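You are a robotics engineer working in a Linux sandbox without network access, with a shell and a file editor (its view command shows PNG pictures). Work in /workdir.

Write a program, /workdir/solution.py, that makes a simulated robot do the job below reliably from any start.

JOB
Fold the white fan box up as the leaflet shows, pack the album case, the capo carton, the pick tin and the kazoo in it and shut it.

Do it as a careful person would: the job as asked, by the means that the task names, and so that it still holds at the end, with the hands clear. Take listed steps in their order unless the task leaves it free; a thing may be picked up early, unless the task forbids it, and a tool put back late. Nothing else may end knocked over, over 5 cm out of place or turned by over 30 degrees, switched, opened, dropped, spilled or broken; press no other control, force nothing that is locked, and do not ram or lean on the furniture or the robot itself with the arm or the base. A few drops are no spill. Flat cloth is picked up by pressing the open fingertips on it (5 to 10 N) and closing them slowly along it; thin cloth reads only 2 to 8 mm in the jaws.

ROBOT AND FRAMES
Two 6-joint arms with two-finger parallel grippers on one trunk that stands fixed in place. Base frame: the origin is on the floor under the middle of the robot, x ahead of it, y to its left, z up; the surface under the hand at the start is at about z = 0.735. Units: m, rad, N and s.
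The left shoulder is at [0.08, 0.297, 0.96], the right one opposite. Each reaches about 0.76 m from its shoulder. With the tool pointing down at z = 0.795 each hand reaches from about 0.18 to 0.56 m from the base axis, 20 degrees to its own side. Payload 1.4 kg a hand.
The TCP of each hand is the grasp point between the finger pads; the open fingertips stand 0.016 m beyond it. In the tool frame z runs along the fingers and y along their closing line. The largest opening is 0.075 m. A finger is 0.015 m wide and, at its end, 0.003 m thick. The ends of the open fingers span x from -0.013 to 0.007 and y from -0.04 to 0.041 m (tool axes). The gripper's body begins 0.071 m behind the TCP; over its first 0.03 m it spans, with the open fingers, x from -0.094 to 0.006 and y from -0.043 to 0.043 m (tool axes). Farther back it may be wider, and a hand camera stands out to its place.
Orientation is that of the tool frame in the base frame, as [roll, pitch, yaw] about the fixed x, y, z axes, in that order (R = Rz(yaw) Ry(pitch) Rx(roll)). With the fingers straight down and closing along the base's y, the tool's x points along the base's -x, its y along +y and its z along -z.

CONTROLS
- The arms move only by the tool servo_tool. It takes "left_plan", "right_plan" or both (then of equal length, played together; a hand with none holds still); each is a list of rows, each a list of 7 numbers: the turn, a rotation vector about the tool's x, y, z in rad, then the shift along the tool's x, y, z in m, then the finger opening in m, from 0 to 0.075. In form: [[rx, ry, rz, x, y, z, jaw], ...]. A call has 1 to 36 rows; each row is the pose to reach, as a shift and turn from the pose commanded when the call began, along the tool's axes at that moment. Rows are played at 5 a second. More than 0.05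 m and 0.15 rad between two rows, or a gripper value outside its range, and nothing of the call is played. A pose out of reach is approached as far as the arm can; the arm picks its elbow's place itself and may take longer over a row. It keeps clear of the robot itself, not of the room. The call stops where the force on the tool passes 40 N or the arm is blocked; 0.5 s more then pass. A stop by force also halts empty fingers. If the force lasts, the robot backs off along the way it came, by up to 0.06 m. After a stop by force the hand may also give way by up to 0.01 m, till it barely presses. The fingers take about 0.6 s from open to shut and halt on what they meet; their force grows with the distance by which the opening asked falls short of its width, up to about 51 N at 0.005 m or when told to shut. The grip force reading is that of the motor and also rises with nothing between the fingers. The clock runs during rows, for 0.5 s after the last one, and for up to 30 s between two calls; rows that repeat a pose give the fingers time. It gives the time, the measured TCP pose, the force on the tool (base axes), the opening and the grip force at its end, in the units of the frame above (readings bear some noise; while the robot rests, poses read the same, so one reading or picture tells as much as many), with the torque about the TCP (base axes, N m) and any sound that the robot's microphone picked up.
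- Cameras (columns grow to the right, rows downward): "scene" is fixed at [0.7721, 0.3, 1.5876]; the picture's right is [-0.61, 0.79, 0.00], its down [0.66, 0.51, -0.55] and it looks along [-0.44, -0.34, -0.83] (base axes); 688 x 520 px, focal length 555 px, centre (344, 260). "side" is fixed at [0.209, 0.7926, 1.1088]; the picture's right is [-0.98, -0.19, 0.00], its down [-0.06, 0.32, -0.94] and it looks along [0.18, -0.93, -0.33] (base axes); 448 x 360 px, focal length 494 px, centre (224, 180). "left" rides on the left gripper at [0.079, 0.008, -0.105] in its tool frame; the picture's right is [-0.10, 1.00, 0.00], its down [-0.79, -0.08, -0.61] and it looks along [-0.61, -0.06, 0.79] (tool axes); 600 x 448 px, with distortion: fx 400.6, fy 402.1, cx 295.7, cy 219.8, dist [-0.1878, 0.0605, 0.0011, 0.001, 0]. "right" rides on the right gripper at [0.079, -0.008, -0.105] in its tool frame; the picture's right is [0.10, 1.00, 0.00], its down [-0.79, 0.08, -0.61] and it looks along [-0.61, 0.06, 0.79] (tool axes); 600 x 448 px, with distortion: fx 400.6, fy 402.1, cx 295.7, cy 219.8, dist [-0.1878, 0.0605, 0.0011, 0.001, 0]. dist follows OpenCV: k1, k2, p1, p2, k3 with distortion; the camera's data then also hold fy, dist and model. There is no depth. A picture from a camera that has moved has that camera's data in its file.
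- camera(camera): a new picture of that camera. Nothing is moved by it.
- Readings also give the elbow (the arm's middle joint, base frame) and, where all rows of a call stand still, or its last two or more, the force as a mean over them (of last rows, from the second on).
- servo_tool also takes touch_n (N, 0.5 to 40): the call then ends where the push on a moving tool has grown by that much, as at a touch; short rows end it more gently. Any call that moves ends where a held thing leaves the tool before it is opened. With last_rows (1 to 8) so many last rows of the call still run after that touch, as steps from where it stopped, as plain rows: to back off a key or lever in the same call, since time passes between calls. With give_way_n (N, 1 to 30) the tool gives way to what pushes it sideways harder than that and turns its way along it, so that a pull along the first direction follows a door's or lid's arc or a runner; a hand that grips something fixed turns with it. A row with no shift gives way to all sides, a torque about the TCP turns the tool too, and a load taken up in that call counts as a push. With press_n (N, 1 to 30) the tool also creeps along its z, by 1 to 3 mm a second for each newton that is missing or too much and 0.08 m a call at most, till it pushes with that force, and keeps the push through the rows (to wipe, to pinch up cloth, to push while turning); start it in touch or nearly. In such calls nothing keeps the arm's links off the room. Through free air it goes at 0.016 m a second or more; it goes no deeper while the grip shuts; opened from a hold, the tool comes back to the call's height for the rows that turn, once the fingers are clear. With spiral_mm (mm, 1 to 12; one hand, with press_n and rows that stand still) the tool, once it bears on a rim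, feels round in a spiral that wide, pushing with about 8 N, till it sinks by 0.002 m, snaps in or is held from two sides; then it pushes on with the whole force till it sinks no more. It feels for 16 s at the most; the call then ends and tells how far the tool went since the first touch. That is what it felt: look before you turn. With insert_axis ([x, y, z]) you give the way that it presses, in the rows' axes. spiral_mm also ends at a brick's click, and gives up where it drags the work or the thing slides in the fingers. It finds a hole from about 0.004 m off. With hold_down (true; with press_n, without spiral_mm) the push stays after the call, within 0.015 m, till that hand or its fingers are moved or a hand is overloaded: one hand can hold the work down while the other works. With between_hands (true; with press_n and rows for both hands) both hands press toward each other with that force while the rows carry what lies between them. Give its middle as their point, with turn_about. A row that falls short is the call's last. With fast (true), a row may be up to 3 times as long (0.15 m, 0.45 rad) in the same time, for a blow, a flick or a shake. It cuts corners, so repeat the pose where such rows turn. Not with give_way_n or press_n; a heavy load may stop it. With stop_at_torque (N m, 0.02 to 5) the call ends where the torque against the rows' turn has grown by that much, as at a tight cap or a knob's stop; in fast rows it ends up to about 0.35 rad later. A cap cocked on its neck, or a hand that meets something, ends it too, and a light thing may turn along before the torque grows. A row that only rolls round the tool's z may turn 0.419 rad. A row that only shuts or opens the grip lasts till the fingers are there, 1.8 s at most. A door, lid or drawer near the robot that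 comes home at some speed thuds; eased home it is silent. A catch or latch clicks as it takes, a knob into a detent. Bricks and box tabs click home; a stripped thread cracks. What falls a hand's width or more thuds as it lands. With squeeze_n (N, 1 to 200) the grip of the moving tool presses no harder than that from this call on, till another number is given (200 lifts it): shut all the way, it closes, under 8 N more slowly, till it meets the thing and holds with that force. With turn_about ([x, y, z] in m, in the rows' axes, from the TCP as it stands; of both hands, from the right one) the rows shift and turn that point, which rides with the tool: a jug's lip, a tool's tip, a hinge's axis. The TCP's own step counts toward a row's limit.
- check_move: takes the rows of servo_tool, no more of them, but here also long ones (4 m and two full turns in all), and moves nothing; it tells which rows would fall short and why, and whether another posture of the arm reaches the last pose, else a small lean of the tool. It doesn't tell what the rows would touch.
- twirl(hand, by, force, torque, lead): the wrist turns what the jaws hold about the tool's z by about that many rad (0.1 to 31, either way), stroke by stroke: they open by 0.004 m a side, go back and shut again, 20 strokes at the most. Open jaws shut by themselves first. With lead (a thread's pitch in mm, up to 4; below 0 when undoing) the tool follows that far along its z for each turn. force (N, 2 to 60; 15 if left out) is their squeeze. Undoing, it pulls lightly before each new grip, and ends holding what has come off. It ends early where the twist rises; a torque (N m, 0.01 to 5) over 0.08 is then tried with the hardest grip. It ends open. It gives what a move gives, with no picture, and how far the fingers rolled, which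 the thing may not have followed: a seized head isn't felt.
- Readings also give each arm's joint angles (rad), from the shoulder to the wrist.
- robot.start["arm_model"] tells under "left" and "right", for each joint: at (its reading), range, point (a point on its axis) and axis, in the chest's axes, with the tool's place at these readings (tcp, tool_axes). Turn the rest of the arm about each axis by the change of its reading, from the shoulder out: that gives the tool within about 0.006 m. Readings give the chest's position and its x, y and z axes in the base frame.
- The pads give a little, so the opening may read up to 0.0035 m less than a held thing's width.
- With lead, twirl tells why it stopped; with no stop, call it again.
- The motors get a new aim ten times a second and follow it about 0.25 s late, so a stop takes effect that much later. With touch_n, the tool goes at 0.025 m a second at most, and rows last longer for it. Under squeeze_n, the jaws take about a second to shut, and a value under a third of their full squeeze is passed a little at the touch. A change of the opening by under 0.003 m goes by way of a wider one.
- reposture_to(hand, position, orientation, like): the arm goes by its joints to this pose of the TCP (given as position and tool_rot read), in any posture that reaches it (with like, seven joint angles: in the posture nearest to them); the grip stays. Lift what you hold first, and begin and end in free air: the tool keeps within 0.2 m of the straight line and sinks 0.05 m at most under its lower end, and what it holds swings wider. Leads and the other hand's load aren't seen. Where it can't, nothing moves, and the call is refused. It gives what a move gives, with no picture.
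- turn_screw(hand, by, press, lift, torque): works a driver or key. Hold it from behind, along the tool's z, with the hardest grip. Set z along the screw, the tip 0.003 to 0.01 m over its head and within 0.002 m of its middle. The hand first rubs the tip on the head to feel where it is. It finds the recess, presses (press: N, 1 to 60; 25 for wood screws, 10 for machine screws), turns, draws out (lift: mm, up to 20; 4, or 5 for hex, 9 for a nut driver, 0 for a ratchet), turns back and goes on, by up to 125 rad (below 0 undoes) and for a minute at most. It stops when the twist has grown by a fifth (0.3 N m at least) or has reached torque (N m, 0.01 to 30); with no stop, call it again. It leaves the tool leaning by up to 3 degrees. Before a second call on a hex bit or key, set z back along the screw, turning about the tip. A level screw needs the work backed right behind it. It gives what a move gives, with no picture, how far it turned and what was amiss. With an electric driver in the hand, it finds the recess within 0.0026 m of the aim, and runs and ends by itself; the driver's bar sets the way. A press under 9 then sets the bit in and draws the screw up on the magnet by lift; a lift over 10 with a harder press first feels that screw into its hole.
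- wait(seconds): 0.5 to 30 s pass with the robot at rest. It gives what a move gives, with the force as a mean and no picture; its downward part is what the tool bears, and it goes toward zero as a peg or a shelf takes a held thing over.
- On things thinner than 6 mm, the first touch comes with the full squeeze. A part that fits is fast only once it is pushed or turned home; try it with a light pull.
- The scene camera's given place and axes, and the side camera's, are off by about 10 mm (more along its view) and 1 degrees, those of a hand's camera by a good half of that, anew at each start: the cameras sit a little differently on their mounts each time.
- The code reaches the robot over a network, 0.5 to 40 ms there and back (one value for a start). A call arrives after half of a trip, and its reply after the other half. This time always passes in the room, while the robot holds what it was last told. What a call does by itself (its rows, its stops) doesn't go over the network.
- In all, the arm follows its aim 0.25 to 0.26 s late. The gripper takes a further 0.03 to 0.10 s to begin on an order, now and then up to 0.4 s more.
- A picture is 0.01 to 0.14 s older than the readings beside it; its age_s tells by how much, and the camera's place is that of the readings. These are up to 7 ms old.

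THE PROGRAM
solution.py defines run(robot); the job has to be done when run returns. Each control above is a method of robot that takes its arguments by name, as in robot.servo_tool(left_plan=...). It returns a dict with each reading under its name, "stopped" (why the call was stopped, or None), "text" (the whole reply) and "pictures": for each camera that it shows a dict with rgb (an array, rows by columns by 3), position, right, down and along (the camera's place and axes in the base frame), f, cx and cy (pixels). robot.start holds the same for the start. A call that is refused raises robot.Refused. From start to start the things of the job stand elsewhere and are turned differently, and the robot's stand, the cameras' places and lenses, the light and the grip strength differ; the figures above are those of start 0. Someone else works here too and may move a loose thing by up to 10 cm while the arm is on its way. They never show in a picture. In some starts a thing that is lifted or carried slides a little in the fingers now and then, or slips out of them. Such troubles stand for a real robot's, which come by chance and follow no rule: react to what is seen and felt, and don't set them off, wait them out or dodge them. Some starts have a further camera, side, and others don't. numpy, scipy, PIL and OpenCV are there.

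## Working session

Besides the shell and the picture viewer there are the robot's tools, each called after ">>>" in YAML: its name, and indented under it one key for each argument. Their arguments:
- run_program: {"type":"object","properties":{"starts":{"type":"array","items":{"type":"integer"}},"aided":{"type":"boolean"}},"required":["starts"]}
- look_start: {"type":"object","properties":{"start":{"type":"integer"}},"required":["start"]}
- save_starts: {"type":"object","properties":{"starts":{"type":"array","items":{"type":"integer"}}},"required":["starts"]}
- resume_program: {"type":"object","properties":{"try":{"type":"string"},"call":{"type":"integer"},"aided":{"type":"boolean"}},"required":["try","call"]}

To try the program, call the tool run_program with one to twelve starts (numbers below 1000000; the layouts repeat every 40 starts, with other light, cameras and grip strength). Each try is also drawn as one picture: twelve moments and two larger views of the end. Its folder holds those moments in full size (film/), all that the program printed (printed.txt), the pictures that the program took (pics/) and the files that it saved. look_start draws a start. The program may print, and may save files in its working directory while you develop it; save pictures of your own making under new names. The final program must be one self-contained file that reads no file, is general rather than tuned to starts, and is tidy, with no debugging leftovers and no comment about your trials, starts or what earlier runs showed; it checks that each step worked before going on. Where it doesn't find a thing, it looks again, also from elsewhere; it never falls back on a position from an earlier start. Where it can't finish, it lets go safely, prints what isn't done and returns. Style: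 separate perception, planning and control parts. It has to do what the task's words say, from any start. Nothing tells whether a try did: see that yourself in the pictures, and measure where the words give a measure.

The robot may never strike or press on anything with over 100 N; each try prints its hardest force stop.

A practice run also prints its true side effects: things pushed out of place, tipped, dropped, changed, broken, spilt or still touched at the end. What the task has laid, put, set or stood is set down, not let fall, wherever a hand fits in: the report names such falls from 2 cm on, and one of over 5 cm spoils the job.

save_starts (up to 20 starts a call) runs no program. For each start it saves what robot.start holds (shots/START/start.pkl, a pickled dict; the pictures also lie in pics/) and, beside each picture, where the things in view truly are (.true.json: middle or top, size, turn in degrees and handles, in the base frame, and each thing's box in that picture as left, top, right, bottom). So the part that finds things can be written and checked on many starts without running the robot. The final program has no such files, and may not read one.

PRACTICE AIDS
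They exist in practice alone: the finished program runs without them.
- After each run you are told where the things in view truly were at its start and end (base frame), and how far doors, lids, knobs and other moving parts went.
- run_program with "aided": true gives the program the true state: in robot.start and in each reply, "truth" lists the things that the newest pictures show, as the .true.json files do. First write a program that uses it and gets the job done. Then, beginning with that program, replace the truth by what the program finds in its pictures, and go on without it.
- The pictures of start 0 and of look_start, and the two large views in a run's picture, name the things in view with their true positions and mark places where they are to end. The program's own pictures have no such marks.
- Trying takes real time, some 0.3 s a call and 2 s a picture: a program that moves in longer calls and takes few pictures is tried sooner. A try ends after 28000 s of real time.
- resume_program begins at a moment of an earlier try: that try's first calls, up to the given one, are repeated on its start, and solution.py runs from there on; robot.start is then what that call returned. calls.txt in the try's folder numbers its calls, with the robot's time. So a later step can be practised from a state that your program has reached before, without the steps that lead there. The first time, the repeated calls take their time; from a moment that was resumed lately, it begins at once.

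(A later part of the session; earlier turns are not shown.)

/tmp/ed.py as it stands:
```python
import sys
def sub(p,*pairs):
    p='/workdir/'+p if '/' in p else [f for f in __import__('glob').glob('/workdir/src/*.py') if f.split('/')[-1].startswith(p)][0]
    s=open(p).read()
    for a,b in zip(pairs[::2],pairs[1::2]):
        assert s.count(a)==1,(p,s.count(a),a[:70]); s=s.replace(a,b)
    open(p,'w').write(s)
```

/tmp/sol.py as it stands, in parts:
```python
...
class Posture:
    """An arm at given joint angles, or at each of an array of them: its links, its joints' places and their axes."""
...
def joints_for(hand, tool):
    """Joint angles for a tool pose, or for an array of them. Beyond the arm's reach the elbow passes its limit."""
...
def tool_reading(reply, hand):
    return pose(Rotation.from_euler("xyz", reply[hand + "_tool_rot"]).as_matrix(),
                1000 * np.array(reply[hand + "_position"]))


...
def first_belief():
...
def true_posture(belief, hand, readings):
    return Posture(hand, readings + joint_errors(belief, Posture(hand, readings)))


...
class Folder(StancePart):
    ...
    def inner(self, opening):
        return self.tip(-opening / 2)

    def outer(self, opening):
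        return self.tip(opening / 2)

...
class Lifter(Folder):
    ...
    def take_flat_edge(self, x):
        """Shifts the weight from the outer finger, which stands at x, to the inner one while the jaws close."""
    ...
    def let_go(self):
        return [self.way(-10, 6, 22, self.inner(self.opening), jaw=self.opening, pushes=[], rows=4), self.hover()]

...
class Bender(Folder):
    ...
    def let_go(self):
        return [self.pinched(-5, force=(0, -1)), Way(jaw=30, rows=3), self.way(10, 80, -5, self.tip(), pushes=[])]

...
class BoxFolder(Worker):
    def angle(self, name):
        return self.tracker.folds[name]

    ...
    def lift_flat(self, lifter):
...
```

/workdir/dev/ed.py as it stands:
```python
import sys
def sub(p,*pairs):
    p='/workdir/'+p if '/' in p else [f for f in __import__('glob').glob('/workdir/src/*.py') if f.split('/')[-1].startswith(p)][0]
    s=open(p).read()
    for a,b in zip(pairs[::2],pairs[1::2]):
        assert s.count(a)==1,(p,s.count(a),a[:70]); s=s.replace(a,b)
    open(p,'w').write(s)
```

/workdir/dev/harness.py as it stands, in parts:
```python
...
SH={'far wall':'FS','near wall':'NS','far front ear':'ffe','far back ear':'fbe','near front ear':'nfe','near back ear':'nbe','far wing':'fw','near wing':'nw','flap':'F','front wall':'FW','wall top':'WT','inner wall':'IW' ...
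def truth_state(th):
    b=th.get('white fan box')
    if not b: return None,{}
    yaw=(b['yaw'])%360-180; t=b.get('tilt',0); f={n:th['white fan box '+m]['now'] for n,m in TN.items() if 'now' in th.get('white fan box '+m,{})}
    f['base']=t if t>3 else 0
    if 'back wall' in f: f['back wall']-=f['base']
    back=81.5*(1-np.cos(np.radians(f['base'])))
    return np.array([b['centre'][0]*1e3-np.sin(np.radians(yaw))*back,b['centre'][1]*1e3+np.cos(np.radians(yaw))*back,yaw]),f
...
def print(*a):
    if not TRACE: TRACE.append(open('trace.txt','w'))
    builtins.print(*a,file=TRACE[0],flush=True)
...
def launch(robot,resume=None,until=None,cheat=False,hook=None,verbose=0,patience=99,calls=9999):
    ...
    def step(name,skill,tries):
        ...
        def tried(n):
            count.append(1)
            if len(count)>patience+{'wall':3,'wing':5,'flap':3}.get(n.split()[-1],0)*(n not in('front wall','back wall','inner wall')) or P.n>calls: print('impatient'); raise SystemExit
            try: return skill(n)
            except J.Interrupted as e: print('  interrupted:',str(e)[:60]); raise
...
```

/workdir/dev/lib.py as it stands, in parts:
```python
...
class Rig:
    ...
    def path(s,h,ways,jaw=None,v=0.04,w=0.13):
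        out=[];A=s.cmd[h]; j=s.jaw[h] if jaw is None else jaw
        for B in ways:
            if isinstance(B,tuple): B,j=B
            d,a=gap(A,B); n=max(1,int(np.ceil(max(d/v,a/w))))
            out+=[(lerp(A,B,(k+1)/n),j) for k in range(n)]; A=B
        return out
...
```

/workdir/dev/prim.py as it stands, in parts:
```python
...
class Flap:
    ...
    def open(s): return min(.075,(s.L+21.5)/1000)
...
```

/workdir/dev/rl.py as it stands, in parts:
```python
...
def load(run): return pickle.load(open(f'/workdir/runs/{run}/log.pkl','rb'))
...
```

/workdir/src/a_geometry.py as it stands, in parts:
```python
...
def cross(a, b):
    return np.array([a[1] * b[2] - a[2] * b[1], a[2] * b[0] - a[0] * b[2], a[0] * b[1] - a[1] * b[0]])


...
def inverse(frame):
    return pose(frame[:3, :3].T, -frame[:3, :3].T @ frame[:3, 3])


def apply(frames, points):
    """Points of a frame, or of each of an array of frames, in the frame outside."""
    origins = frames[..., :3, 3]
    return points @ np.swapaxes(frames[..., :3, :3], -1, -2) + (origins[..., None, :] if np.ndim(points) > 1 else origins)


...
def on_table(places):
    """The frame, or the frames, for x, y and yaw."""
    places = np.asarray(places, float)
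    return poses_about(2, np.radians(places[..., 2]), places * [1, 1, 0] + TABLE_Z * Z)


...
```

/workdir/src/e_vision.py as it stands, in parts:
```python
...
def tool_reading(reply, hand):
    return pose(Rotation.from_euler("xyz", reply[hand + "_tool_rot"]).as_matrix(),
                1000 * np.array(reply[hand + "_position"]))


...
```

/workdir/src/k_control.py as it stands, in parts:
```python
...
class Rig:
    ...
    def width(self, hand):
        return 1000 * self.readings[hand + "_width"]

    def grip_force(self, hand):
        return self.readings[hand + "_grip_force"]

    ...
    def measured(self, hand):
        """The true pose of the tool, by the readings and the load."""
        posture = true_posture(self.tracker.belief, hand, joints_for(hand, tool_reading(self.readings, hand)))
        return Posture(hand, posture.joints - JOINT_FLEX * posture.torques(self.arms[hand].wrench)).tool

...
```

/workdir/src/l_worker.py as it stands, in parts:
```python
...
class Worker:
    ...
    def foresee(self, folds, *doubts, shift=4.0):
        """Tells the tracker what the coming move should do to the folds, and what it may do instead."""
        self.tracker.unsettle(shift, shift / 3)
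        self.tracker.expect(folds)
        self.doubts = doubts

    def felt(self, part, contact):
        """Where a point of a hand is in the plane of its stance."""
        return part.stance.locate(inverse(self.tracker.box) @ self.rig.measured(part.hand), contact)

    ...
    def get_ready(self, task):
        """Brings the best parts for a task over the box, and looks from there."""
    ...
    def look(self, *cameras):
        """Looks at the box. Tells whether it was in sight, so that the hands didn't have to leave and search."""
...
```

```bash
cd /workdir; sed -n '51,231p' src/i_styles.py
```

```text
class Folder(StancePart):
    """Folds a panel with one hand: the inner finger presses beside the crease, the outer one works on the panel."""

    def __init__(self, name, stance, cost=0.0):
        super().__init__(stance, cost)
        self.name, self.works, self.reach = name, (name,), PANEL_REACH[name]
        self.opening = min(WIDEST, self.reach + 21.5)
        self.footing = [apply(stance.frame, (-12, 0, 0))]

    def moved(self, shift):
        """The same for a crease that was felt to lie farther out."""
        return type(self)(self.name, replace(self.stance, frame=self.stance.frame @ pose(position=shift * X)))

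    def inner(self, opening):
        return self.tip(-opening / 2)

    def outer(self, opening):
        return self.tip(opening / 2)

    def hover(self):
        return self.way(-11, 75, 0, self.inner(self.opening), jaw=self.opening, pushes=[])

    def take_raised_edge(self, angle, press, pull):
        wide, opening = self.inner(self.opening), self.reach * cos(angle) + 5
        return [self.way(-11, 8, -1, wide, stride=22), self.way(-11, 2, -1, wide, (0, -press)),
                self.way(-5, 2, -1, self.inner(opening), (-pull, -press), jaw=20, rows=7)]


class Lifter(Folder):
    """Lifts a panel a little by the friction of its edge on the outer finger."""
    PRESS, PULL, SQUEEZE = 19, 7, 12

    def touch_edge(self):
        outer = self.outer(self.opening)
        return [self.way(self.reach + 8, 8, -6, outer, stride=22), self.way(self.reach + 8, 0, -6, outer, (0, -1.5), rows=2),
                self.way(self.reach - 3, 0, -6, outer, (-2.5, -1.5), rows=3)]

    def nudge_edge(self, by):
        return [self.way(self.reach - 3 - by, 0, -6, self.outer(self.opening), rows=2)]

    def take_flat_edge(self, x):
        """Shifts the weight from the outer finger, which stands at x, to the inner one while the jaws close."""
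        ways = [self.way(x, 0, -4.5, self.outer(self.opening), (-3, -self.PRESS))]
        for number in range(8):
            share, jaw = (number + 1) / 8, self.opening - 3.5 * (number // 2 + 1)
            width = max(jaw, self.opening - 9)
            pushes = [self.push(-3 - (self.PULL - 3) * share, -self.PRESS * (1 - share), self.outer(width)),
                      self.push(0, -self.PRESS * share, self.inner(width))]
            ways.append(self.way(x, 0, 4 * share - 4.5, self.outer(width), pushes=pushes, jaw=jaw, rows=1))
        return ways

    def swing(self, angle, inner_x, squeeze, loads, gains):
        """Tilts the hand about the inner fingertip, so that the outer pad carries the edge up by the gains.

        loads are the press and the pull on the box at the beginning and at the end.
        """
        height, ways = self.reach * sin(angle), []
        for gain, (press, pull) in zip(gains, np.linspace(*loads, len(gains) + 1)[1:]):
            now = angle + gain
            edge = polar(self.reach, now) - [inner_x, 0]
            width = np.sqrt(edge @ edge - height ** 2)
            tilt = angle_of(*edge) - angle_of(width, height)
            normal = squeeze + (pull * cos(tilt) + press * sin(tilt)) / 2
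            friction = (230 / self.reach * min(1, gain / 8) - normal * sin(now - tilt)) / cos(now - tilt)
            on_edge = polar(-normal, tilt) + polar(friction, tilt + 90)
            pushes = [self.push(*(-on_edge - [pull, press]), self.inner(width)),
                      self.push(*on_edge, self.outer(width) - height * Z)]
            ways.append(self.way(inner_x, 2, tilt - 1, self.inner(width), pushes=pushes, jaw=20, rows=1))
        return ways

    def first_swing(self, width):
        return self.swing(0, self.reach - width, self.SQUEEZE, ((self.PRESS, self.PULL), (16, 3)), range(3, 34, 3))

    @staticmethod
    def loads(angle):
        """Squeeze, press and pull for a panel that is up by this angle already."""
        return [np.interp(angle, (5, 20), values) for values in ((11, 8), (17, 12), (5, 1))]

    def further_swing(self, angle):
        squeeze, press, pull = self.loads(angle)
        return self.swing(angle, -4, squeeze, ((press, pull), (12, 1)), range(4, 45, 4))

    def let_go(self):
        return [self.way(-10, 6, 22, self.inner(self.opening), jaw=self.opening, pushes=[], rows=4), self.hover()]

    def preview(self):
        return [self.hover(), self.take_flat_edge(self.reach)[0], self.first_swing(self.reach + 13)[-1],
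                self.further_swing(12)[-1]]


class Bender(Folder):
    """Stands a raised panel up, pinches it at its crease and bends it over."""

    def stand_up(self, angle):
        return [self.way(-2, 2, 15, self.inner(self.reach * cos(angle) + 2), (0, -11), rows=4)]

    def pinch(self):
        return [self.way(-2, 3, 18, self.tip(), (0, -7), jaw=0, rows=8)]

    def pinched(self, tilt, **options):
        return self.way(*(polar(6, 90 + tilt) + [0, 1.2]), tilt, self.tip(), **options)

    def bend(self):
        pushes = [self.push(4, 0, self.tip()), self.push(-4, -4, self.tip() - 40 * Z)]
        return [self.pinched(30, force=(0, -4)), self.pinched(47 if "wall" in self.name else 30, pushes=pushes, rows=4)]

    def let_go(self):
        return [self.pinched(-5, force=(0, -1)), Way(jaw=30, rows=3), self.way(10, 80, -5, self.tip(), pushes=[])]

    def preview(self):
        return [self.hover(), self.take_raised_edge(35, 11, 1)[-1], replace(self.bend()[-1], jaw=3), self.let_go()[0]]


class Overfolder(Folder):
    """Presses a standing panel almost flat on its neighbour, so that it springs back to upright."""
    PRESS = 20

    def __init__(self, name, stance, cost=0.0):
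        super().__init__(name, stance, cost)
        self.stand = -self.reach

    def hover(self):
        return self.way(self.stand, 70, 0, self.inner(WIDEST), jaw=WIDEST, pushes=[])

    def close_in(self):
        return [self.way(self.stand, 10, 0, self.inner(WIDEST), stride=20),
                self.way(self.stand, 2, 0, self.inner(WIDEST), (0, -self.PRESS)),
                self.way(self.stand, 2, 2, self.inner(2 - self.stand), (0, -self.PRESS), jaw=25, rows=7)]

    def fold_over(self, inner_x):
        ways, radius = [], -0.6 * inner_x
        for angle in (90, 105, 120, 135, 148, 158):
            span = polar(radius, angle) + [1.5 * sin(angle) - inner_x, 0]
            width, on_panel = length(span), polar(230 / radius * min(1, (angle - 60) / 50), angle + 90)
            pushes = [self.push(*(-on_panel - [0, self.PRESS]), self.inner(width)), self.push(*on_panel, self.outer(width))]
            ways.append(self.way(inner_x, 2, angle_of(*span), self.inner(width), pushes=pushes, jaw=width,
                                 rows=6 if angle == 90 else 3, gliding=True))
        return ways

    def let_go(self):
        wide = self.inner(WIDEST)
        return [self.way(self.stand, 4, 25, wide, jaw=WIDEST, pushes=[], rows=6, gliding=True),
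                self.way(self.stand, 6, 5, wide), self.hover()]

    def preview(self):
        return [self.hover(), self.close_in()[1], *self.fold_over(self.stand)[1::2]]


def lowest_tip(axes):
    """The point of the shut fingertips that comes down first."""
    points = grid((-8, 6), (-4, 4), [TIP_Z])
    weights = np.exp(-points @ axes[2] + TIP_Z * axes[2, 2])
    return weights @ points / weights.sum()


class Presser(Part):
    """Holds the box down with the shut fingertips."""

    def __init__(self, hand, spot, axes, force, cost=0.0):
        self.hand, self.spot, self.axes, self.force, self.cost = hand, spot, axes, force, cost
        self.footing = [np.array([*spot, 0])]

    def at(self, height, force=0.0, **options):
        tip = lowest_tip(self.axes)
        return Way(placed(self.axes, tip, (*self.spot, height)), [(-force * Z, tip)], **options)

    def hover(self):
        return self.at(95, jaw=SHUT)

    def press(self):
        return [self.at(10, stride=22), self.at(2, self.force)]

    def let_go(self):
        return [self.at(2), self.hover()]

    def preview(self):
        return [self.hover(), self.press()[-1]]


SHUT_BLADE = np.vstack([finger_points(SHUT, sign, np.arange(TIP_Z, -56, -3)) for sign in (-1, 1)]) - TIP_Z * Z
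```

```bash
cd /workdir; cat dev/lc.py; python dev/lc.py 091_start4 196 228 | cut -c1-170; sed -n '499,543p' src/i_styles.py
```

```text
"""lc.py run from to : calls with truth; fingertip (reading-corrected, no flex) in the true box frame"""
import sys,pickle; sys.path[:0]=['/workdir/src','/workdir/dev']
from o_job import *
from harness import SH
np.set_printoptions(precision=0,suppress=True,linewidth=220)
L=pickle.load(open(f'/workdir/runs/{sys.argv[1]}/log.pkl','rb')); last={}; lp={}
for c in L['calls']:
    tb,tf=c['truth']; r=c['r']; ch={n:a for n,a in tf.items() if abs(a-last.get(n,0))>1.5}; last.update(ch)
    if not int(sys.argv[2])<=c['n']<=int(sys.argv[3]) or c['name']=='camera': continue
    b=first_belief(); b.mean[:]=c['belief']; s=''
    for h in HANDS:
        t=true_posture(b,h,joints_for(h,tool_reading(r,h))).tool; tip=apply(inverse(c['box'])@t,TIP_Z*Z); aim=apply(inverse(c['box'])@c['aim'][h],TIP_Z*Z)
        k=(tuple(aim.round()),round(r[h+'_width'],3),tuple((tip/3).round()))
        if k!=lp.get(h): s+=f" {h[0].upper()} tip{tip} aim{aim} F{np.array(r[h+'_contact_force'])@c['box'][:3,:3]} w{r[h+'_width']*1e3:.1f} g{r[h+'_grip_force']:.0f}"
        lp[h]=k
    print(c['n'],''.join(c['at']),'t%.0f'%r['time'],s,'|',tb,'e',(place_of(c['box'])-tb).round(1) if tb is not None else '',' '.join(f'{SH[n]}={a:.0f}' for n,a in ch.items()),r.get('stopped') or '')
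196 lift:15 t528  L tip[-116.  518.  251.] aim[-114.  517.  249.] F[ 0. -1. -1.] w2.2 g0 R tip[-112. -221.   75.] aim[-109. -221.   75.] F[ 1. -0.  0.] w66.4 g0 | [ 401. 
198 lift_flat:31 t531  L tip[-115.  518.  252.] aim[-113.  517.  249.] F[ 1.  1. -0.] w2.2 g0 R tip[ -88. -221.    6.] aim[ -96. -221.    3.] F[-1.  0.  1.] w66.4 g0 | [ 
199 lift_flat:35 t534  R tip[ -84. -220.    1.] aim[ -94. -221.    0.] F[-7.  1. 18.] w54.6 g14 | [ 403. -116.    6.] e [-4. -7. -4.]  
200 lift_flat:40 t539  R tip[ -67. -220.    5.] aim[ -81. -221.   14.] F[-1. -1. 12.] w19.3 g0 | [ 403. -116.    6.] e [-3. -7. -4.] T=34 
201 lift:25 t542  R tip[ -90. -222.   74.] aim[ -89. -221.   75.] F[ 2.  1. -1.] w66.1 g0 | [ 403. -116.    6.] e [-3. -7. -4.]  
203 lift_flat:31 t545  L tip[-83. 522. 252.] aim[-82. 520. 249.] F[ 0. -0. -1.] w2.2 g0 R tip[ -79. -221.    8.] aim[ -96. -221.    3.] F[-1. -0.  0.] w66.1 g0 | [ 404. -
204 lift_flat:35 t548  R tip[ -81. -219.    1.] aim[ -85. -221.    0.] F[-8.  0. 20.] w57.7 g14 | [ 404. -112.   10.] e [-3. -8. -5.] nw=3 
205 lift_flat:40 t553  R tip[ -64. -219.    5.] aim[ -78. -221.   14.] F[-1.  1. 12.] w19.9 g0 | [ 403. -112.   10.] e [-2. -8. -5.] nw=0 
206 lift:25 t555  R tip[ -88. -222.   73.] aim[ -88. -221.   75.] F[ 2. -0. -1.] w66.6 g0 | [ 403. -112.   10.] e [-2. -8. -5.]  
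208 lift:15 t557  L tip[-47. 522. 253.] aim[-46. 521. 249.] F[ 1.  0. -0.] w2.2 g0 R tip[-110. -222.   74.] aim[-109. -221.   75.] F[ 2.  0. -0.] w66.6 g0 | [ 403. -112. 
210 lift_flat:31 t559  R tip[ -87. -221.    5.] aim[ -96. -221.    3.] F[-1. -0.  1.] w66.6 g0 | [ 402. -110.   12.] e [-2. -6. -3.]  
211 lift_flat:35 t563  R tip[ -86. -220.    0.] aim[ -93. -221.    0.] F[-8. -1. 17.] w56.8 g11 | [ 402. -107.   13.] e [-2. -9. -4.]  
212 lift_flat:40 t568  R tip[ -68. -220.    4.] aim[ -82. -221.   14.] F[-1. -1. 12.] w19.9 g0 | [ 401. -107.   13.] e [-1. -9. -4.]  
213 lift:25 t570  L tip[-46. 523. 253.] aim[-46. 521. 249.] F[-0.  1. -0.] w2.2 g0 R tip[ -94. -220.   75.] aim[ -91. -221.   75.] F[ 1.  0. -1.] w66.4 g0 | [ 401. -108. 
215 lift_flat:31 t573  L tip[-15. 520. 253.] aim[-15. 518. 249.] F[-0. -0. -1.] w2.2 g0 R tip[ -81. -223.    8.] aim[ -96. -221.    3.] F[-0. -1. -1.] w66.4 g0 | [ 401. -
216 lift_flat:35 t576  R tip[ -82. -220.    1.] aim[ -87. -221.    0.] F[-7.  0. 19.] w57.1 g12 | [ 401. -105.   18.] e [-2. -7. -5.] nw=2 
217 lift_flat:40 t582  L tip[-15. 520. 254.] aim[-15. 518. 249.] F[-0.  0.  0.] w2.2 g0 R tip[ -65. -220.    4.] aim[ -79. -221.   14.] F[ 1. -1. 13.] w19.9 g0 | [ 400. -
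218 lift:25 t585  R tip[ -90. -221.   75.] aim[ -88. -221.   75.] F[ 2.  0. -1.] w66.6 g0 | [ 400. -105.   17.] e [-1. -6. -4.]  
220 lift_flat:31 t587  L tip[ 21. 517. 254.] aim[ 22. 515. 249.] F[-0.  0.  0.] w2.2 g0 R tip[ -89. -222.    6.] aim[ -96. -221.    3.] F[-0.  0.  1.] w66.6 g0 | [ 400. -
221 lift_flat:35 t591  R tip[ -87. -221.    0.] aim[ -95. -221.    0.] F[-6.  1. 17.] w55.2 g13 | [ 399. -104.   21.] e [-2. -6. -4.]  
222 lift_flat:40 t596  L tip[ 22. 518. 254.] aim[ 22. 515. 249.] F[ 1. -0. -0.] w2.2 g0 R tip[ -70. -221.    4.] aim[ -84. -221.   14.] F[-1.  0. 12.] w19.6 g0 | [ 398. -
223 lift:25 t598  R tip[ -92. -221.   74.] aim[ -92. -221.   75.] F[ 2. -1. -0.] w66.4 g0 | [ 398. -104.   21.] e [-1. -6. -4.]  
225 lift:15 t600  L tip[ 49. 514. 254.] aim[ 50. 512. 249.] F[-0.  1. -0.] w2.2 g0 R tip[-111. -227.   75.] aim[-109. -228.   76.] F[ 1. -1. -1.] w66.4 g0 | [ 398. -104. 
227 lift_flat:31 t603  L tip[ 50. 514. 254.] aim[ 50. 511. 249.] F[0. 0. 0.] w2.2 g0 R tip[ -89. -228.    7.] aim[ -96. -228.    5.] F[-2.  0.  1.] w66.4 g0 | [ 398. -103
228 lift_flat:35 t606  R tip[ -87. -225.    1.] aim[ -95. -228.    2.] F[-6.  1. 18.] w54.0 g10 | [ 397. -100.   24.] e [ 0. -8. -4.]  
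class Tilter(StancePart):
    """Pushes the tray up about the back crease, which folds the back wall while the lid stays on the table."""
    works = ("base",)
    TILT = -45

    def at(self, angle, gap=0.0, push=6.0, **options):
        lever = polar(164.5 + gap, angle) + polar(30, angle + 90)
        heading = angle_of(*lever)
        force = polar(-push, heading) + polar(1.45 * min(1, angle / 10) * (push > 0), heading + 90)
        return self.way(*(lever + [-END_CREASE, 1.5]), self.TILT, self.tip(-4), force, **options)

    def hover(self):
        return raised(self.at(0, 22, 0), 65, jaw=SHUT, pushes=[])

    def touch(self):
        return [self.at(0, 22, 0, stride=20), Way(rows=6), self.at(0, 3, 0, rows=2), self.at(0, rows=4)]

    def tilt(self):
        return [self.at(angle, rows=2) for angle in (5, 10, 16, 23, 30, 38, 46, 54, 62, 70, 78, 86)]

    def let_go(self):
        return [self.at(angle, push=3, rows=2) for angle in (78, 70, 62, 54, 47)] + [self.at(47, 5, 0, rows=2), self.at(47, 45, 0)]

    def preview(self):
        return [self.hover(), self.at(0, 22, 0), self.at(40), self.at(86), self.let_go()[-1]]


class Leveller(StancePart):
    """Pushes the tilted tray down by the top of its front wall."""
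    works = ("base",)

    def at(self, angle, height, **options):
        return self.way(*(polar(160, angle) + polar(height, angle + 90) + [-END_CREASE, 1.5]), -25, self.tip(), **options)

    def hover(self, angle=34):
        return self.at(angle, 90, jaw=SHUT, pushes=[])

    def push_down(self, angle):
        return [self.hover(angle), Way(rows=2), self.at(angle, 55, stride=10),
                *(self.at(a, 55, rows=2) for a in np.linspace(angle, 0, 8)[1:]), self.at(0, 115)]

    def preview(self):
        return [self.hover(), self.at(20, 55), self.at(0, 55)]
```

```bash
cd /workdir; cat > dev/x_lift.py <<'E'
import sys,pickle,glob; sys.path[:0]=['/workdir/src','/workdir/dev']
from o_job import *
from harness import SH
np.set_printoptions(precision=0,suppress=True,linewidth=220)
for pat in sys.argv[1:]:
  for run in sorted(glob.glob(f'/workdir/runs/{pat}*')):
    C=pickle.load(open(run+'/log.pkl','rb'))['calls']; i=1
    while i<len(C):
        if not ''.join(C[i]['at']).startswith('lift_flat'): i+=1; continue
        j=i
        while j<len(C) and ''.join(C[j]['at']).startswith('lift_flat'): j+=1
        G=C[i:j]; c0=C[i-1]; h=max(HANDS,key=lambda h:-G[0]['r'][h+'_position'][2]); aim=apply(inverse(G[0]['box'])@G[0]['aim'][h],TIP_Z*Z)
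        name=('far ' if aim[0]>0 else 'near ')+('wing' if aim[1]<-120 else 'wall') if abs(aim[0])>70 else 'flap'
        P=PANELS[name]; out=np.r_[P.outward,0]; s=''
        def edge(c):
            t=Posture(h,joints_for(h,tool_reading(c['r'],h))+(lambda b:(b.mean.__setitem__(slice(None),c['belief']),b[h+' joints'])[1])(first_belief())).tool
            return t
        b=first_belief(); b.mean[:]=G[0]['belief']
        pt=np.r_[aim[:2],0]; sh=lambda c:(apply(on_table(c['truth'][0]),pt)-apply(on_table(c0['truth'][0]),pt))@(on_table(c0['truth'][0])[:3,:3]@out)
        err=(apply(G[0]['box'],pt)-apply(on_table(c0['truth'][0]),pt))@(G[0]['box'][:3,:3]@out)
        k=max(n for n,c in enumerate(G) if c['r'][h+'_width']*1e3>PANEL_REACH[name]+18 and c['r'][h+'_grip_force']<3) if G[0]['r'][h+'_grip_force']<3 else 0
        t=true_posture(b,h,joints_for(h,tool_reading(G[k]['r'],h))).tool; tip=apply(inverse(G[0]['box'])@t,TIP_Z*Z)
        g=G[-2] if len(G)>k+2 else G[-1]; F=np.array(g['r'][h+'_contact_force'])@G[0]['box'][:3,:3]; end=C[min(j+1,len(C)-1)]['truth'][1].get(name,np.nan)
        print(f"{run[-11:]:11} {G[0]['n']:3} {SH[name]:2} {h[0]} fac{np.sign(np.cross(out,t[:3,0]@G[0]['box'][:3,:3])[2]):+.0f} err{err:+3.0f} nudges{k} over{(tip-aim)@out:+3.0f} dz{tip[2]-aim[2]:+2.0f} shove{sh(G[k]):+3.0f} {sh(g):+3.0f} {sh(G[-1]):+3.0f} w{g['r'][h+'_width']*1e3-PANEL_REACH[name]:4.1f} g{g['r'][h+'_grip_force']:2.0f} F{F@out:+3.0f},{F[2]:2.0f} a{g['truth'][1].get(name,np.nan):3.1f} wend{G[-1]['r'][h+'_width']*1e3:3.0f} -> {end:.0f}")
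        i=j
E
python dev/x_lift.py 091
```

```text
/091_start1  34 FS r fac-1 err -7 nudges0 over -1 dz+1 shove -4  -4  -2 w16.4 g10 F +9,19 a2.0 wend 20 -> 0
/091_start1  39 FS r fac-1 err -6 nudges0 over -1 dz+1 shove -2  -3  -1 w13.1 g12 F +7,19 a2.1 wend 20 -> 3
/091_start1  44 FS r fac-1 err -6 nudges0 over -3 dz+1 shove -4  -5 -12 w13.9 g14 F +9,18 a5.5 wend 24 -> 12
091_start10  28 FS r fac-1 err-10 nudges0 over -4 dz+1 shove -5  -6  -3 w15.9 g10 F +7,19 a1.8 wend 20 -> 12
091_start10  55 NS r fac+1 err+13 nudges1 over-14 dz+3 shove-16 -18 -16 w12.5 g15 F +8,21 a2.3 wend 20 -> 9
091_start10 219 nw r fac+1 err+18 nudges1 over-17 dz+4 shove-17 -24 -19 w11.7 g10 F +7,19 a1.9 wend 20 -> 4
091_start10 227 nw r fac+1 err+18 nudges1 over-16 dz+4 shove-17 -22 -22 w13.1 g11 F +7,20 a5.7 wend 20 -> 13
091_start10 260 fw r fac-1 err-20 nudges0 over -9 dz-2 shove-13 -12 -13 w14.4 g10 F +9,17 a3.4 wend 21 -> 13
091_start13  28 FS r fac-1 err -6 nudges0 over -3 dz+0 shove -2  -2  +0 w15.3 g 9 F +7,20 a2.3 wend 20 -> 10
091_start13  60 NS r fac-1 err +7 nudges0 over-15 dz+4 shove-18 -21 -20 w12.0 g 8 F +8,18 a1.9 wend 21 -> 9
091_start13 223 nw r fac+1 err +5 nudges0 over -4 dz+1 shove -5  -5  -5 w14.3 g10 F +7,22 a1.6 wend 20 -> 12
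091_start13 257 fw r fac-1 err -3 nudges0 over -6 dz-1 shove -4  -4  -6 w16.7 g12 F +7,19 a3.6 wend 54 -> 11
091_start13 291 F  r fac-1 err +5 nudges0 over-11 dz+1 shove-13 -15 -15 w13.6 g13 F +9,19 a2.3 wend 20 -> 11
/091_start3  28 FS r fac-1 err -3 nudges0 over -3 dz-1 shove -1  -3  -1 w15.5 g 8 F +8,18 a2.1 wend 25 -> 12
/091_start3  59 NS r fac+1 err +9 nudges2 over -8 dz+0 shove-11 -11  -9 w15.5 g10 F +9,22 a1.7 wend 20 -> 2
/091_start3  66 NS r fac+1 err +9 nudges1 over-14 dz+2 shove-18 -19 -20 w15.2 g 9 F +8,19 a3.9 wend 50 -> 15
/091_start3 212 nw r fac+1 err+16 nudges1 over-18 dz+4 shove-23 -23 -22 w12.8 g 8 F +8,18 a2.7 wend 20 -> 0
/091_start3 220 nw r fac+1 err+16 nudges0 over -6 dz+3 shove-10 -17 -18 w 9.9 g13 F +7,18 a1.1 wend 20 -> 6
/091_start3 251 fw r fac-1 err-19 nudges0 over-18 dz-5 shove -5  -5  -5 w 7.3 g 0 F +7,17 a0.1 wend 52 -> 0
/091_start4  28 FS r fac-1 err -1 nudges0 over -0 dz+1 shove -2  -4  -1 w14.3 g 9 F +8,20 a1.9 wend 20 -> 11
/091_start4  49 NS r fac+1 err +0 nudges0 over +1 dz+1 shove +0  +1  +1 w12.6 g12 F +8,22 a1.7 wend 20 -> 11
/091_start4 198 nw r fac+1 err +3 nudges0 over -7 dz+3 shove -9 -18 -17 w 9.7 g14 F +7,18 a1.1 wend 19 -> 0
/091_start4 203 nw r fac+1 err +5 nudges0 over-16 dz+5 shove-17 -17 -16 w12.8 g14 F +8,20 a2.6 wend 20 -> 0
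/091_start4 210 nw r fac+1 err +5 nudges0 over -9 dz+2 shove -8 -12 -11 w11.9 g11 F +8,17 a1.5 wend 20 -> 0
/091_start4 215 nw r fac+1 err +4 nudges0 over-14 dz+4 shove-16 -20 -15 w12.2 g12 F +7,19 a2.1 wend 20 -> 0
/091_start4 220 nw r fac+1 err +4 nudges0 over -7 dz+2 shove -8 -15 -14 w10.3 g13 F +6,17 a1.3 wend 20 -> 0
/091_start4 227 nw r fac+1 err +7 nudges0 over -7 dz+2 shove -4 -12 -13 w 9.1 g10 F +6,18 a1.5 wend 19 -> 9
/091_start5  28 FS r fac-1 err +2 nudges0 over -3 dz-0 shove -3  -3  -2 w14.2 g 7 F +9,19 a2.5 wend 20 -> 10
/091_start5  59 NS r fac+1 err -3 nudges0 over -8 dz+3 shove-11 -23 -21 w 8.9 g 9 F +5,16 a0.8 wend 20 -> 11
/091_start5 248 nw r fac-1 err -2 nudges2 over-13 dz+0 shove-12 -12 -12 w13.8 g 8 F +8,23 a1.6 wend 19 -> 13
/091_start5 283 fw r fac+1 err +3 nudges0 over -2 dz-1 shove -4  -5  -6 w16.2 g 9 F +9,20 a3.7 wend 20 -> 14
/091_start6  34 FS r fac-1 err -7 nudges0 over -3 dz+0 shove -5  -5  -4 w13.8 g15 F +8,18 a2.5 wend 20 -> 5
/091_start6  39 FS r fac-1 err -6 nudges0 over -1 dz+1 shove -2  -3  -8 w13.2 g15 F +6,20 a7.7 wend 20 -> 10
/091_start9  28 FS r fac+1 err +5 nudges0 over -1 dz+1 shove -1  -2  +0 w12.2 g15 F +8,20 a3.0 wend 20 -> 6
/091_start9  55 NS r fac-1 err -4 nudges0 over -9 dz+3 shove-12 -21 -19 w 9.0 g 9 F +6,19 a0.7 wend 20 -> 0
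/091_start9  80 NS r fac-1 err -4 nudges1 over-18 dz+3 shove-21 -22 -20 w13.2 g10 F +9,22 a1.2 wend 19 -> 1
/091_start9 106 NS r fac-1 err -4 nudges0 over -2 dz+1 shove -5  -6  -8 w11.1 g10 F +8,21 a2.5 wend 49 -> 12
```

```bash
cd /workdir; sed -i "s/if len(count)>patience+{'wall':3,'wing':5,'flap':3}/if len(count)>patience+{'wall':8,'wing':10,'flap':8}/" dev/harness.py; cat > dev/h_lift.py <<'E'
import numpy as np, harness
def make(name,settings,stepwise=True):
  def hook(job,J,P):
    pr=harness.print
    def show(tag,l):
        w=job.rig.width(l.hand); tb,tf=harness.truth_state(P.th); box=J.on_table(tb); off=show.off
        t=J.inverse(l.stance.frame)@J.inverse(job.tracker.box)@job.rig.measured(l.hand)
        i,o=(J.apply(t,c)[::2] for c in(l.inner(w),l.outer(w))); sh=J.apply(J.inverse(job.tracker.box@l.stance.frame)@off@box@l.stance.frame,np.zeros(3))[0]
        F=np.array(job.rig.readings[l.hand+'_contact_force'])@(job.tracker.box@l.stance.frame)[:3,:3]
        pr(f'  {tag} in{i} out{o} w{w:.1f} g{job.rig.grip_force(l.hand):.0f} F{F[::2].round()} crease{sh:+.0f} a{tf[name]:.1f}')
    def work():
        for st in settings:
            for k,v in st.items(): setattr(J.Lifter,k,v)
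            pr(st); l,=job.get_ready(job.planner.stages[name][0]); show.off=job.tracker.box@J.inverse(J.on_table(harness.truth_state(P.th)[0]))
            do=job.do
            def d(*paths,squeeze=None):
                (part,ways),=paths
                if stepwise and len(ways)>9:
                    for n in range(0,len(ways)-1,2): do((part,ways[n:n+2]),squeeze=squeeze); show(f's{n}',l)
                else: do(*paths,squeeze=squeeze); show('  ',l)
            job.do=d; job.foresee({name:(12,4)},{name:(0,2)},shift=5); l2=job.lift_flat(l); job.do=do
            job.do((l2,l2.let_go()),squeeze=200); job.look(l.hand); a=harness.truth_state(P.th)[1][name]; pr('  result',a)
            if a>3: break
        raise SystemExit
    job.work=work
  return hook
E
cat > solution.py <<'E'
import sys; sys.path.insert(0,'/workdir/dev'); import harness,h_lift
def run(robot): harness.launch(robot, resume='/workdir/runs/091_start4/near_wing.pkl', hook=h_lift.make('near wing',[{},{}]))
E
```

```text
(no output)
```

>>> resume_program:
  try: "091_start4"
  call: 194
  aided: true

```text
start 4: the program ran to its end; ended at 564 s after 25 calls; force stops 0; side effects: none; picture: runs/092_start4/film.png
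truly, at the start (base frame, m): white fan box middle [0.381, -0.185, 0.736], turned 138.0 degrees; album case middle [0.356, 0.17, 0.754], turned -91.0 degrees; white fan box inside top [0.38, -0.186, 0.738], turned 138.0 degrees; capo carton middle [0.432, 0.17, 0.755], turned -88.0 degrees; pick tin middle [0.278, 0.17, 0.753], turned -95.0 degrees; kazoo middle [0.502, 0.17, 0.756], turned -94.0 degrees; white fan box right side middle [0.293, -0.106, 0.736], turned to 0.0 degrees (shut 90.0, open 0.0); white fan box front wall middle [0.453, -0.104, 0.736], turned to -0.0 degrees (shut 90.0, open 0.0); white fan box back wall middle [0.309, -0.266, 0.736], turned to -0.0 degrees (shut 90.0, open 0.0); goods board middle [0.39, 0.17, 0.739], turned -90.0 degrees; white fan box right front ear middle [0.365, -0.026, 0.736], turned to -0.0 degrees (shut 90.0, open 0.0); white fan box wall top middle [0.473, -0.082, 0.736], turned to -0.0 degrees (shut 90.0, open 0.0); white fan box right back ear middle [0.221, -0.186, 0.736], turned to 0.0 degrees (shut 90.0, open 0.0); white fan box left side middle [0.469, -0.263, 0.736], turned to -0.0 degrees (shut 90.0, open 0.0); white fan box inner wall middle [0.493, -0.06, 0.736], turned to 0.0 degrees (shut 90.0, open 0.0); white fan box left front ear middle [0.541, -0.183, 0.736], turned to -0.0 degrees (shut 90.0, open 0.0)
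truly, at the end (base frame, m): white fan box middle [0.406, -0.122, 0.782], turned -168.0 degrees; album case middle [0.356, 0.17, 0.754], turned -91.0 degrees; white fan box inside top [0.406, -0.124, 0.782], turned -168.0 degrees; capo carton middle [0.432, 0.17, 0.755], turned -88.0 degrees; pick tin middle [0.278, 0.17, 0.753], turned -95.0 degrees; kazoo middle [0.502, 0.17, 0.756], turned -94.0 degrees; white fan box right lid wing middle [0.341, -0.34, 0.737], turned to 0.2 degrees (shut 90.0, open 0.0); white fan box lid middle [0.446, -0.315, 0.737], turned to -0.1 degrees (shut 90.0, open 0.0); white fan box right back ear middle [0.361, -0.215, 0.759], turned to 84.1 degrees (shut 90.0, open 0.0); white fan box lid flap middle [0.465, -0.411, 0.737], turned to 0.3 degrees (shut 90.0, open 0.0); white fan box back wall middle [0.425, -0.214, 0.737], turned to 34.0 degrees (shut 90.0, open 0.0); white fan box right side middle [0.319, -0.155, 0.804], turned to 88.7 degrees (shut 90.0, open 0.0); white fan box left back ear middle [0.483, -0.189, 0.759], turned to 85.0 degrees (shut 90.0, open 0.0); white fan box left lid wing middle [0.551, -0.297, 0.737], turned to 0.9 degrees (shut 90.0, open 0.0); white fan box right front ear middle [0.334, -0.085, 0.848], turned to 89.6 degrees (shut 90.0, open 0.0); white fan box wall top middle [0.399, -0.087, 0.87], turned to 78.4 degrees (shut 90.0, open 0.0)
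truly, parts that move: white fan box right side turns from 90 (shut) to 0 (open) degrees: 0 at the start, 0 to 127.7 on the way, 88.7 at the end; white fan box front wall turns from 90 (shut) to 0 (open) degrees: -0 at the start, -0.5 to 90.5 on the way, 89.6 at the end; white fan box back wall turns from 90 (shut) to 0 (open) degrees: -0 at the start, -0.2 to 85.1 on the way, 34 at the end; white fan box right front ear turns from 90 (shut) to 0 (open) degrees: -0 at the start, -0.3 to 141.3 on the way, 89.6 at the end; white fan box wall top turns from 90 (shut) to 0 (open) degrees: -0 at the start, -0.2 to 107.6 on the way, 78.4 at the end; white fan box right back ear turns from 90 (shut) to 0 (open) degrees: 0 at the start, -0.1 to 144.3 on the way, 84.1 at the end; white fan box left side turns from 90 (shut) to 0 (open) degrees: -0 at the start, -0 to 130.2 on the way, 89.5 at the end; white fan box inner wall turns from 90 (shut) to 0 (open) degrees: 0 at the start, 0 to 108.9 on the way, 100.7 at the end
```

```bash
cd /workdir; R=$(ls runs | tail -1); cat runs/$R/trace.txt | cut -c1-150
```

```text
{}
 [197] r box [ 399 -123    2] e[-2.2 -2.8 -0.2] T=37/36 FW=90/90 WT=82/78 IW=98/101 FS=89/90 ffe=90/90 fbe=80/85 NS=89/89 nfe=90/90 nbe=87/84
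   Lifter-r(f-1 l0)
     in[-41.8  12.5] out[23.8  2.2] w66.4 g0 F[-1. -1.] crease-22 a0.0
     in[-38.3   2.4] out[20.5  1.2] w58.8 g15 F[ 7. 20.] crease-22 a2.4
  s0 in[-38.8   2.6] out[19.6  6.1] w58.5 g13 F[ 6. 18.] crease-22 a8.7
  s2 in[-38.5   2.4] out[6.2 8.2] w45.1 g0 F[ 4. 15.] crease-22 a0.1
  s4 in[-37.6   2.6] out[-13.4   6.8] w24.6 g0 F[ 2. 11.] crease-21 a0.1
  s6 in[-37.5   2.6] out[-15.2   8.3] w23.0 g1 F[ 3. 13.] crease-21 a0.1
  s8 in[-37.5   2.3] out[-18.6   8.7] w19.9 g0 F[ 1. 13.] crease-21 a0.1
  s10 in[-37.6   2.3] out[-19.    9.4] w19.9 g0 F[ 1. 12.] crease-21 a0.1
  result 0.2
{}
     in[-39.8  13. ] out[25.8  2.8] w66.4 g0 F[0. 0.] crease-17 a0.1
     in[-35.8   1.9] out[21.3  0.8] w57.1 g12 F[ 7. 18.] crease-21 a2.3
  s0 in[-36.4   1.8] out[20.3  5.8] w56.8 g10 F[ 8. 19.] crease-21 a9.1
  s2 in[-35.7   1.8] out[4.3 6.9] w40.3 g0 F[ 6. 17.] crease-21 a0.1
  s4 in[-35.    2.2] out[-15.4   5.8] w19.9 g0 F[ 2. 12.] crease-20 a0.1
  s6 in[-34.9   1.9] out[-15.7   7. ] w19.9 g0 F[ 2. 12.] crease-20 a0.1
  s8 in[-35.1   1.8] out[-16.4   8.6] w19.9 g0 F[ 2. 12.] crease-20 a0.1
  s10 in[-35.1   1.7] out[-16.6   9.2] w19.9 g0 F[ 1. 12.] crease-20 a0.1
  result 0.2
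end @ 219
```

```bash
cd /workdir; PYTHONPATH=dev python - <<'E'
from ed import sub
sub('i_','''        outer = self.outer(self.opening)
        return [self.way(self.reach + 8, 8, -6, outer, stride=22), self.way(self.reach + 8, 0, -6, outer, (0, -1.5), rows=2),
                self.way(self.reach - 3, 0, -6, outer, (-2.5, -1.5), rows=3)]

    def nudge_edge(self, by):
        return [self.way(self.reach - 3 - by, 0, -6, self.outer(self.opening), rows=2)]
''','''        """Sets the outer finger on the table outside the panel and slides it toward the edge."""
        outer = self.outer(self.opening)
        return [self.way(self.reach + 12, 8, -6, outer, stride=22), self.way(self.reach + 12, 0, -6, outer, (0, -2), rows=2),
                self.way(self.reach + 2, 0, -6, outer, rows=3)]

    def nudge_edge(self, x):
        return [self.way(x, 0, -6, self.outer(self.opening), rows=2)]
''','''        ways = [self.way(x, 0, -4.5, self.outer(self.opening), (-3, -self.PRESS))]''',
'''        ways = [self.way(x, 0, -4.5, self.outer(self.opening), force) for force in ((-1, -9), (-3, -self.PRESS))]''',
'self.take_flat_edge(self.reach)[0]','self.take_flat_edge(self.reach)[1]')
sub('m_','''        for by in (5, 10, 15):
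            if self.felt(lifter, outer)[0] > lifter.reach - 1.5:
                self.do((lifter, lifter.nudge_edge(by)))
''','''        aim = lifter.reach + 2
        for _ in range(5):
            short = self.felt(lifter, outer)[0] - (lifter.reach - 3)
            if short > 0:
                aim -= np.clip(short + 1, 3, 8)
                self.do((lifter, lifter.nudge_edge(aim)))
''','''        self.look(lifter.hand)
        return self.angle(name) > angle + 4
''','''        self.look(lifter.hand)
        if self.angle(name) < angle + 4:
            self.failed.append(self.busy[0])
''','''        self.look(bender.hand)
        return self.angle(name) > angle + 4
''','''        self.look(bender.hand)
''','''        self.look(folder.hand)
        return self.angle(name) > angle + 4
''','''        self.look(folder.hand)
''')
E
sed -i "s/\[{},{}\]))/[{},{}],False))/" solution.py; python dev/lc.py 091_start9 59 70 | cut -c1-250 | sed 's/L tip[^R]*//'; sed -n '/^def folding_task/,/^def handlers/p' src/j_planner.py | head -60
```

```text
60 stand_panel_up:75 t183  R tip[ -0. -40.  94.] aim[  0. -39.  95.] F[-1. -0. -0.] w1.6 g0 | [ 411. -162.    9.] e [2. 8. 1.]  
62 stand_panel_up:75 t185  R tip[ -6. -41.   3.] aim[  0. -39.   2.] F[ 0. -0. 15.] w1.6 g0 | [ 411. -162.    9.] e [3. 7. 1.]  
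63 stand_panel_up:75 t187  R tip[-20. -50.   3.] aim[-21. -51.   2.] F[ 4.  3. 11.] w1.4 g0 | [ 402. -171.    9.] e [12. 16.  1.]  
64 stand_panel_up:75 t189  R tip[  0. -38.  95.] aim[  0. -39.  95.] F[-1. -0. -0.] w1.6 g0 | [ 402. -171.    9.] e [2. 6. 1.]  
66 stand_panel_up:75 t192  R tip[ -6. -41.   3.] aim[  0. -39.   2.] F[-1. -1. 15.] w1.6 g0 | [ 402. -171.    9.] e [2. 8. 1.]  
67 stand_panel_up:75 t194  R tip[-10. -43.   2.] aim[-10. -44.   2.] F[ 5.  3. 11.] w1.4 g0 | [ 402. -171.    9.] e [2. 8. 1.]  
68 stand_panel_up:75 t196  R tip[  1. -38.  93.] aim[  0. -39.  95.] F[ 0. -0. -1.] w1.6 g0 | [ 402. -171.    9.] e [2. 6. 1.]  
70 stand_panel_up:75 t198  R tip[ -7. -40.   3.] aim[  0. -39.   2.] F[-0. -1. 14.] w1.6 g0 | [ 402. -171.    9.] e [2. 8. 1.]  
def folding_task(kind, name, folds):
    alongs = {"wall": (-20, 25, -50), "wing": (-220,), "flap": (-10, 30, -40)}[name.split()[-1]]
    lean_cost = {Lifter: 0.5, Bender: 0.15, Overfolder: 0.5}[kind]
    parts = [kind(name, Stance(hand, crease_frame(name, along, folds), facing, lean), lean_cost * abs(lean) + order)
             for hand in HANDS for order, along in enumerate(alongs) for facing in (-1, 1) for lean in (0, 10, 20, -10)]
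    return Task(f"{kind.__name__} {name}", folds, [[parts]])


def pressers(hand, spots, force, away):
    """Parts that hold the box down, with the hand leaning away along v from the other one."""
    return [Presser(hand, spot, pointing(yaw, lean_u, -away * lean_v), force, 0.05 * lean_u + 0.03 * abs(yaw))
            for spot in spots for yaw in (0, -30 * away) for lean_u in (5, 20) for lean_v in (20, 35)]


def ear_task(name):
    teams = []
    for hand, spots, away in (("right", ((-20, 180), (40, 180)), 1), ("left", ((0, -150), (0, -220)), -1)):
        sweepers = [Sweeper(hand, name, pointing(yaw, lean_u, lean_v))
                    for yaw, lean_u, lean_v in grid(range(-135, 136, 45), (-10, 0, 12, 24), away * np.array([-12, 0, 12, 24]))]
        teams.append([sorted(sweepers, key=lambda part: part.cost)[:45], pressers(OTHER[hand], spots, 12, away)])
    return Task("Sweeper " + name, WALLS_UP, teams)


def wall_holders(folds):
    frame = crease_frame("near wall", -40, folds)
    return [WallHolder("near wall", folds["near wall"], Stance("right", frame, -1, lean), 0.2 * abs(lean - 33))
            for lean in (33, 25, 40)]


def front_stances(spots, leans=(18, 10, 26, 34)):
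    """Stances of the left hand at the front wall, with their costs."""
    return [(lengthwise("left", u, lean), 0.3 * abs(lean - leans[0]) + 0.05 * abs(u - spots[0]))
            for u in spots for lean in leans]


def pinching_task(folds):
    pinchers = [Pincher(name, folds[name], Stance(hand, crease_frame(name, along, folds), facing, lean), 0.1 * abs(lean))
                for name in PANEL_REACH if 60 < folds.get(name, 0) < 100 and name != "flap"
                for along in ((-25, 25) if "wall" in name else (-220,))
                for hand in HANDS for facing in (-1, 1) for lean in (0, 15, 30, -15)]
    return Task("Pincher", folds, [[pinchers]])


def dragging_task(folds):
    spots = [(u, v) for u, v in ((0, -40), (-35, -40), (0, -110)) if folds["base"] < 5 and folds["back wall"] < 5]
    return Task("Dragger", folds, [[[Presser(hand, spot, pointing(yaw, lean), 10, 0.1 * lean - 0.1 * spot[0])
                                     for hand in HANDS for spot in spots for yaw in (-90, 0, 90) for lean in (0, 20, 35)]]])


def looking_task(hand, yaw, lean_u, lean_v, spot, height, folds):
    parts = [Looker(hand, np.add(spot, (u, v)), pointing(yaw + turned, lean_u + 10 * lean, lean_v - 8 * SIDE[hand] * lean),
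                    height + rise, abs(u) / 25 + abs(v) / 20 + 2 * lean + rise / 20 + abs(turned) / 10)
             for u, v, lean, rise, turned in grid((-60, 0, 60), (-80, 0, 80), (0, 2), (0, 70), (-30, 0, 30))]
    return Task("look", folds, [[parts]])


def handlers(good, hand, frame, leans, tilts, spare):
```

>>> resume_program:
  try: "091_start4"
  call: 194
  aided: true

```text
start 4: the program ran to its end; ended at 564 s after 27 calls; force stops 0; side effects: none; picture: runs/093_start4/film.png
truly, at the start (base frame, m): white fan box middle [0.381, -0.185, 0.736], turned 138.0 degrees; album case middle [0.356, 0.17, 0.754], turned -91.0 degrees; white fan box inside top [0.38, -0.186, 0.738], turned 138.0 degrees; capo carton middle [0.432, 0.17, 0.755], turned -88.0 degrees; pick tin middle [0.278, 0.17, 0.753], turned -95.0 degrees; kazoo middle [0.502, 0.17, 0.756], turned -94.0 degrees; white fan box right side middle [0.293, -0.106, 0.736], turned to 0.0 degrees (shut 90.0, open 0.0); white fan box front wall middle [0.453, -0.104, 0.736], turned to -0.0 degrees (shut 90.0, open 0.0); white fan box back wall middle [0.309, -0.266, 0.736], turned to -0.0 degrees (shut 90.0, open 0.0); goods board middle [0.39, 0.17, 0.739], turned -90.0 degrees; white fan box right front ear middle [0.365, -0.026, 0.736], turned to -0.0 degrees (shut 90.0, open 0.0); white fan box wall top middle [0.473, -0.082, 0.736], turned to -0.0 degrees (shut 90.0, open 0.0); white fan box right back ear middle [0.221, -0.186, 0.736], turned to 0.0 degrees (shut 90.0, open 0.0); white fan box left side middle [0.469, -0.263, 0.736], turned to -0.0 degrees (shut 90.0, open 0.0); white fan box inner wall middle [0.493, -0.06, 0.736], turned to 0.0 degrees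 (shut 90.0, open 0.0); white fan box left front ear middle [0.541, -0.183, 0.736], turned to -0.0 degrees (shut 90.0, open 0.0)
truly, at the end (base frame, m): white fan box middle [0.408, -0.136, 0.783], turned -178.0 degrees; album case middle [0.356, 0.17, 0.754], turned -91.0 degrees; white fan box inside top [0.408, -0.138, 0.783], turned -178.0 degrees; capo carton middle [0.432, 0.17, 0.755], turned -88.0 degrees; pick tin middle [0.278, 0.17, 0.753], turned -95.0 degrees; kazoo middle [0.502, 0.17, 0.756], turned -94.0 degrees; white fan box right lid wing middle [0.309, -0.34, 0.737], turned to 0.4 degrees (shut 90.0, open 0.0); white fan box lid middle [0.416, -0.332, 0.737], turned to -0.1 degrees (shut 90.0, open 0.0); white fan box right back ear middle [0.349, -0.221, 0.759], turned to 84.2 degrees (shut 90.0, open 0.0); white fan box lid flap middle [0.42, -0.431, 0.737], turned to 0.3 degrees (shut 90.0, open 0.0); white fan box back wall middle [0.412, -0.229, 0.737], turned to 34.9 degrees (shut 90.0, open 0.0); white fan box right side middle [0.317, -0.155, 0.805], turned to 88.7 degrees (shut 90.0, open 0.0); white fan box left back ear middle [0.474, -0.215, 0.759], turned to 85.1 degrees (shut 90.0, open 0.0); white fan box left lid wing middle [0.524, -0.331, 0.737], turned to 0.9 degrees (shut 90.0, open 0.0); white fan box wall top middle [0.406, -0.102, 0.872], turned to 78.4 degrees (shut 90.0, open 0.0); white fan box inner wall middle [0.406, -0.091, 0.849], turned to 100.7 degrees (shut 90.0, open 0.0)
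truly, parts that move: white fan box right side turns from 90 (shut) to 0 (open) degrees: 0 at the start, 0 to 88.7 on the way, 88.7 at the end; white fan box front wall turns from 90 (shut) to 0 (open) degrees: -0 at the start, -0 to 89.6 on the way, 89.6 at the end; white fan box back wall turns from 90 (shut) to 0 (open) degrees: -0 at the start, -0 to 36.5 on the way, 34.9 at the end; white fan box right front ear turns from 90 (shut) to 0 (open) degrees: -0 at the start, -0 to -0 on the way, -0 at the end; white fan box wall top turns from 90 (shut) to 0 (open) degrees: -0 at the start, -0 to 78.4 on the way, 78.4 at the end; white fan box right back ear turns from 90 (shut) to 0 (open) degrees: 0 at the start, 0 to 84.3 on the way, 84.2 at the end; white fan box left side turns from 90 (shut) to 0 (open) degrees: -0 at the start, -0 to 89.6 on the way, 89.5 at the end; white fan box inner wall turns from 90 (shut) to 0 (open) degrees: 0 at the start, 0 to 100.7 on the way, 100.7 at the end
```

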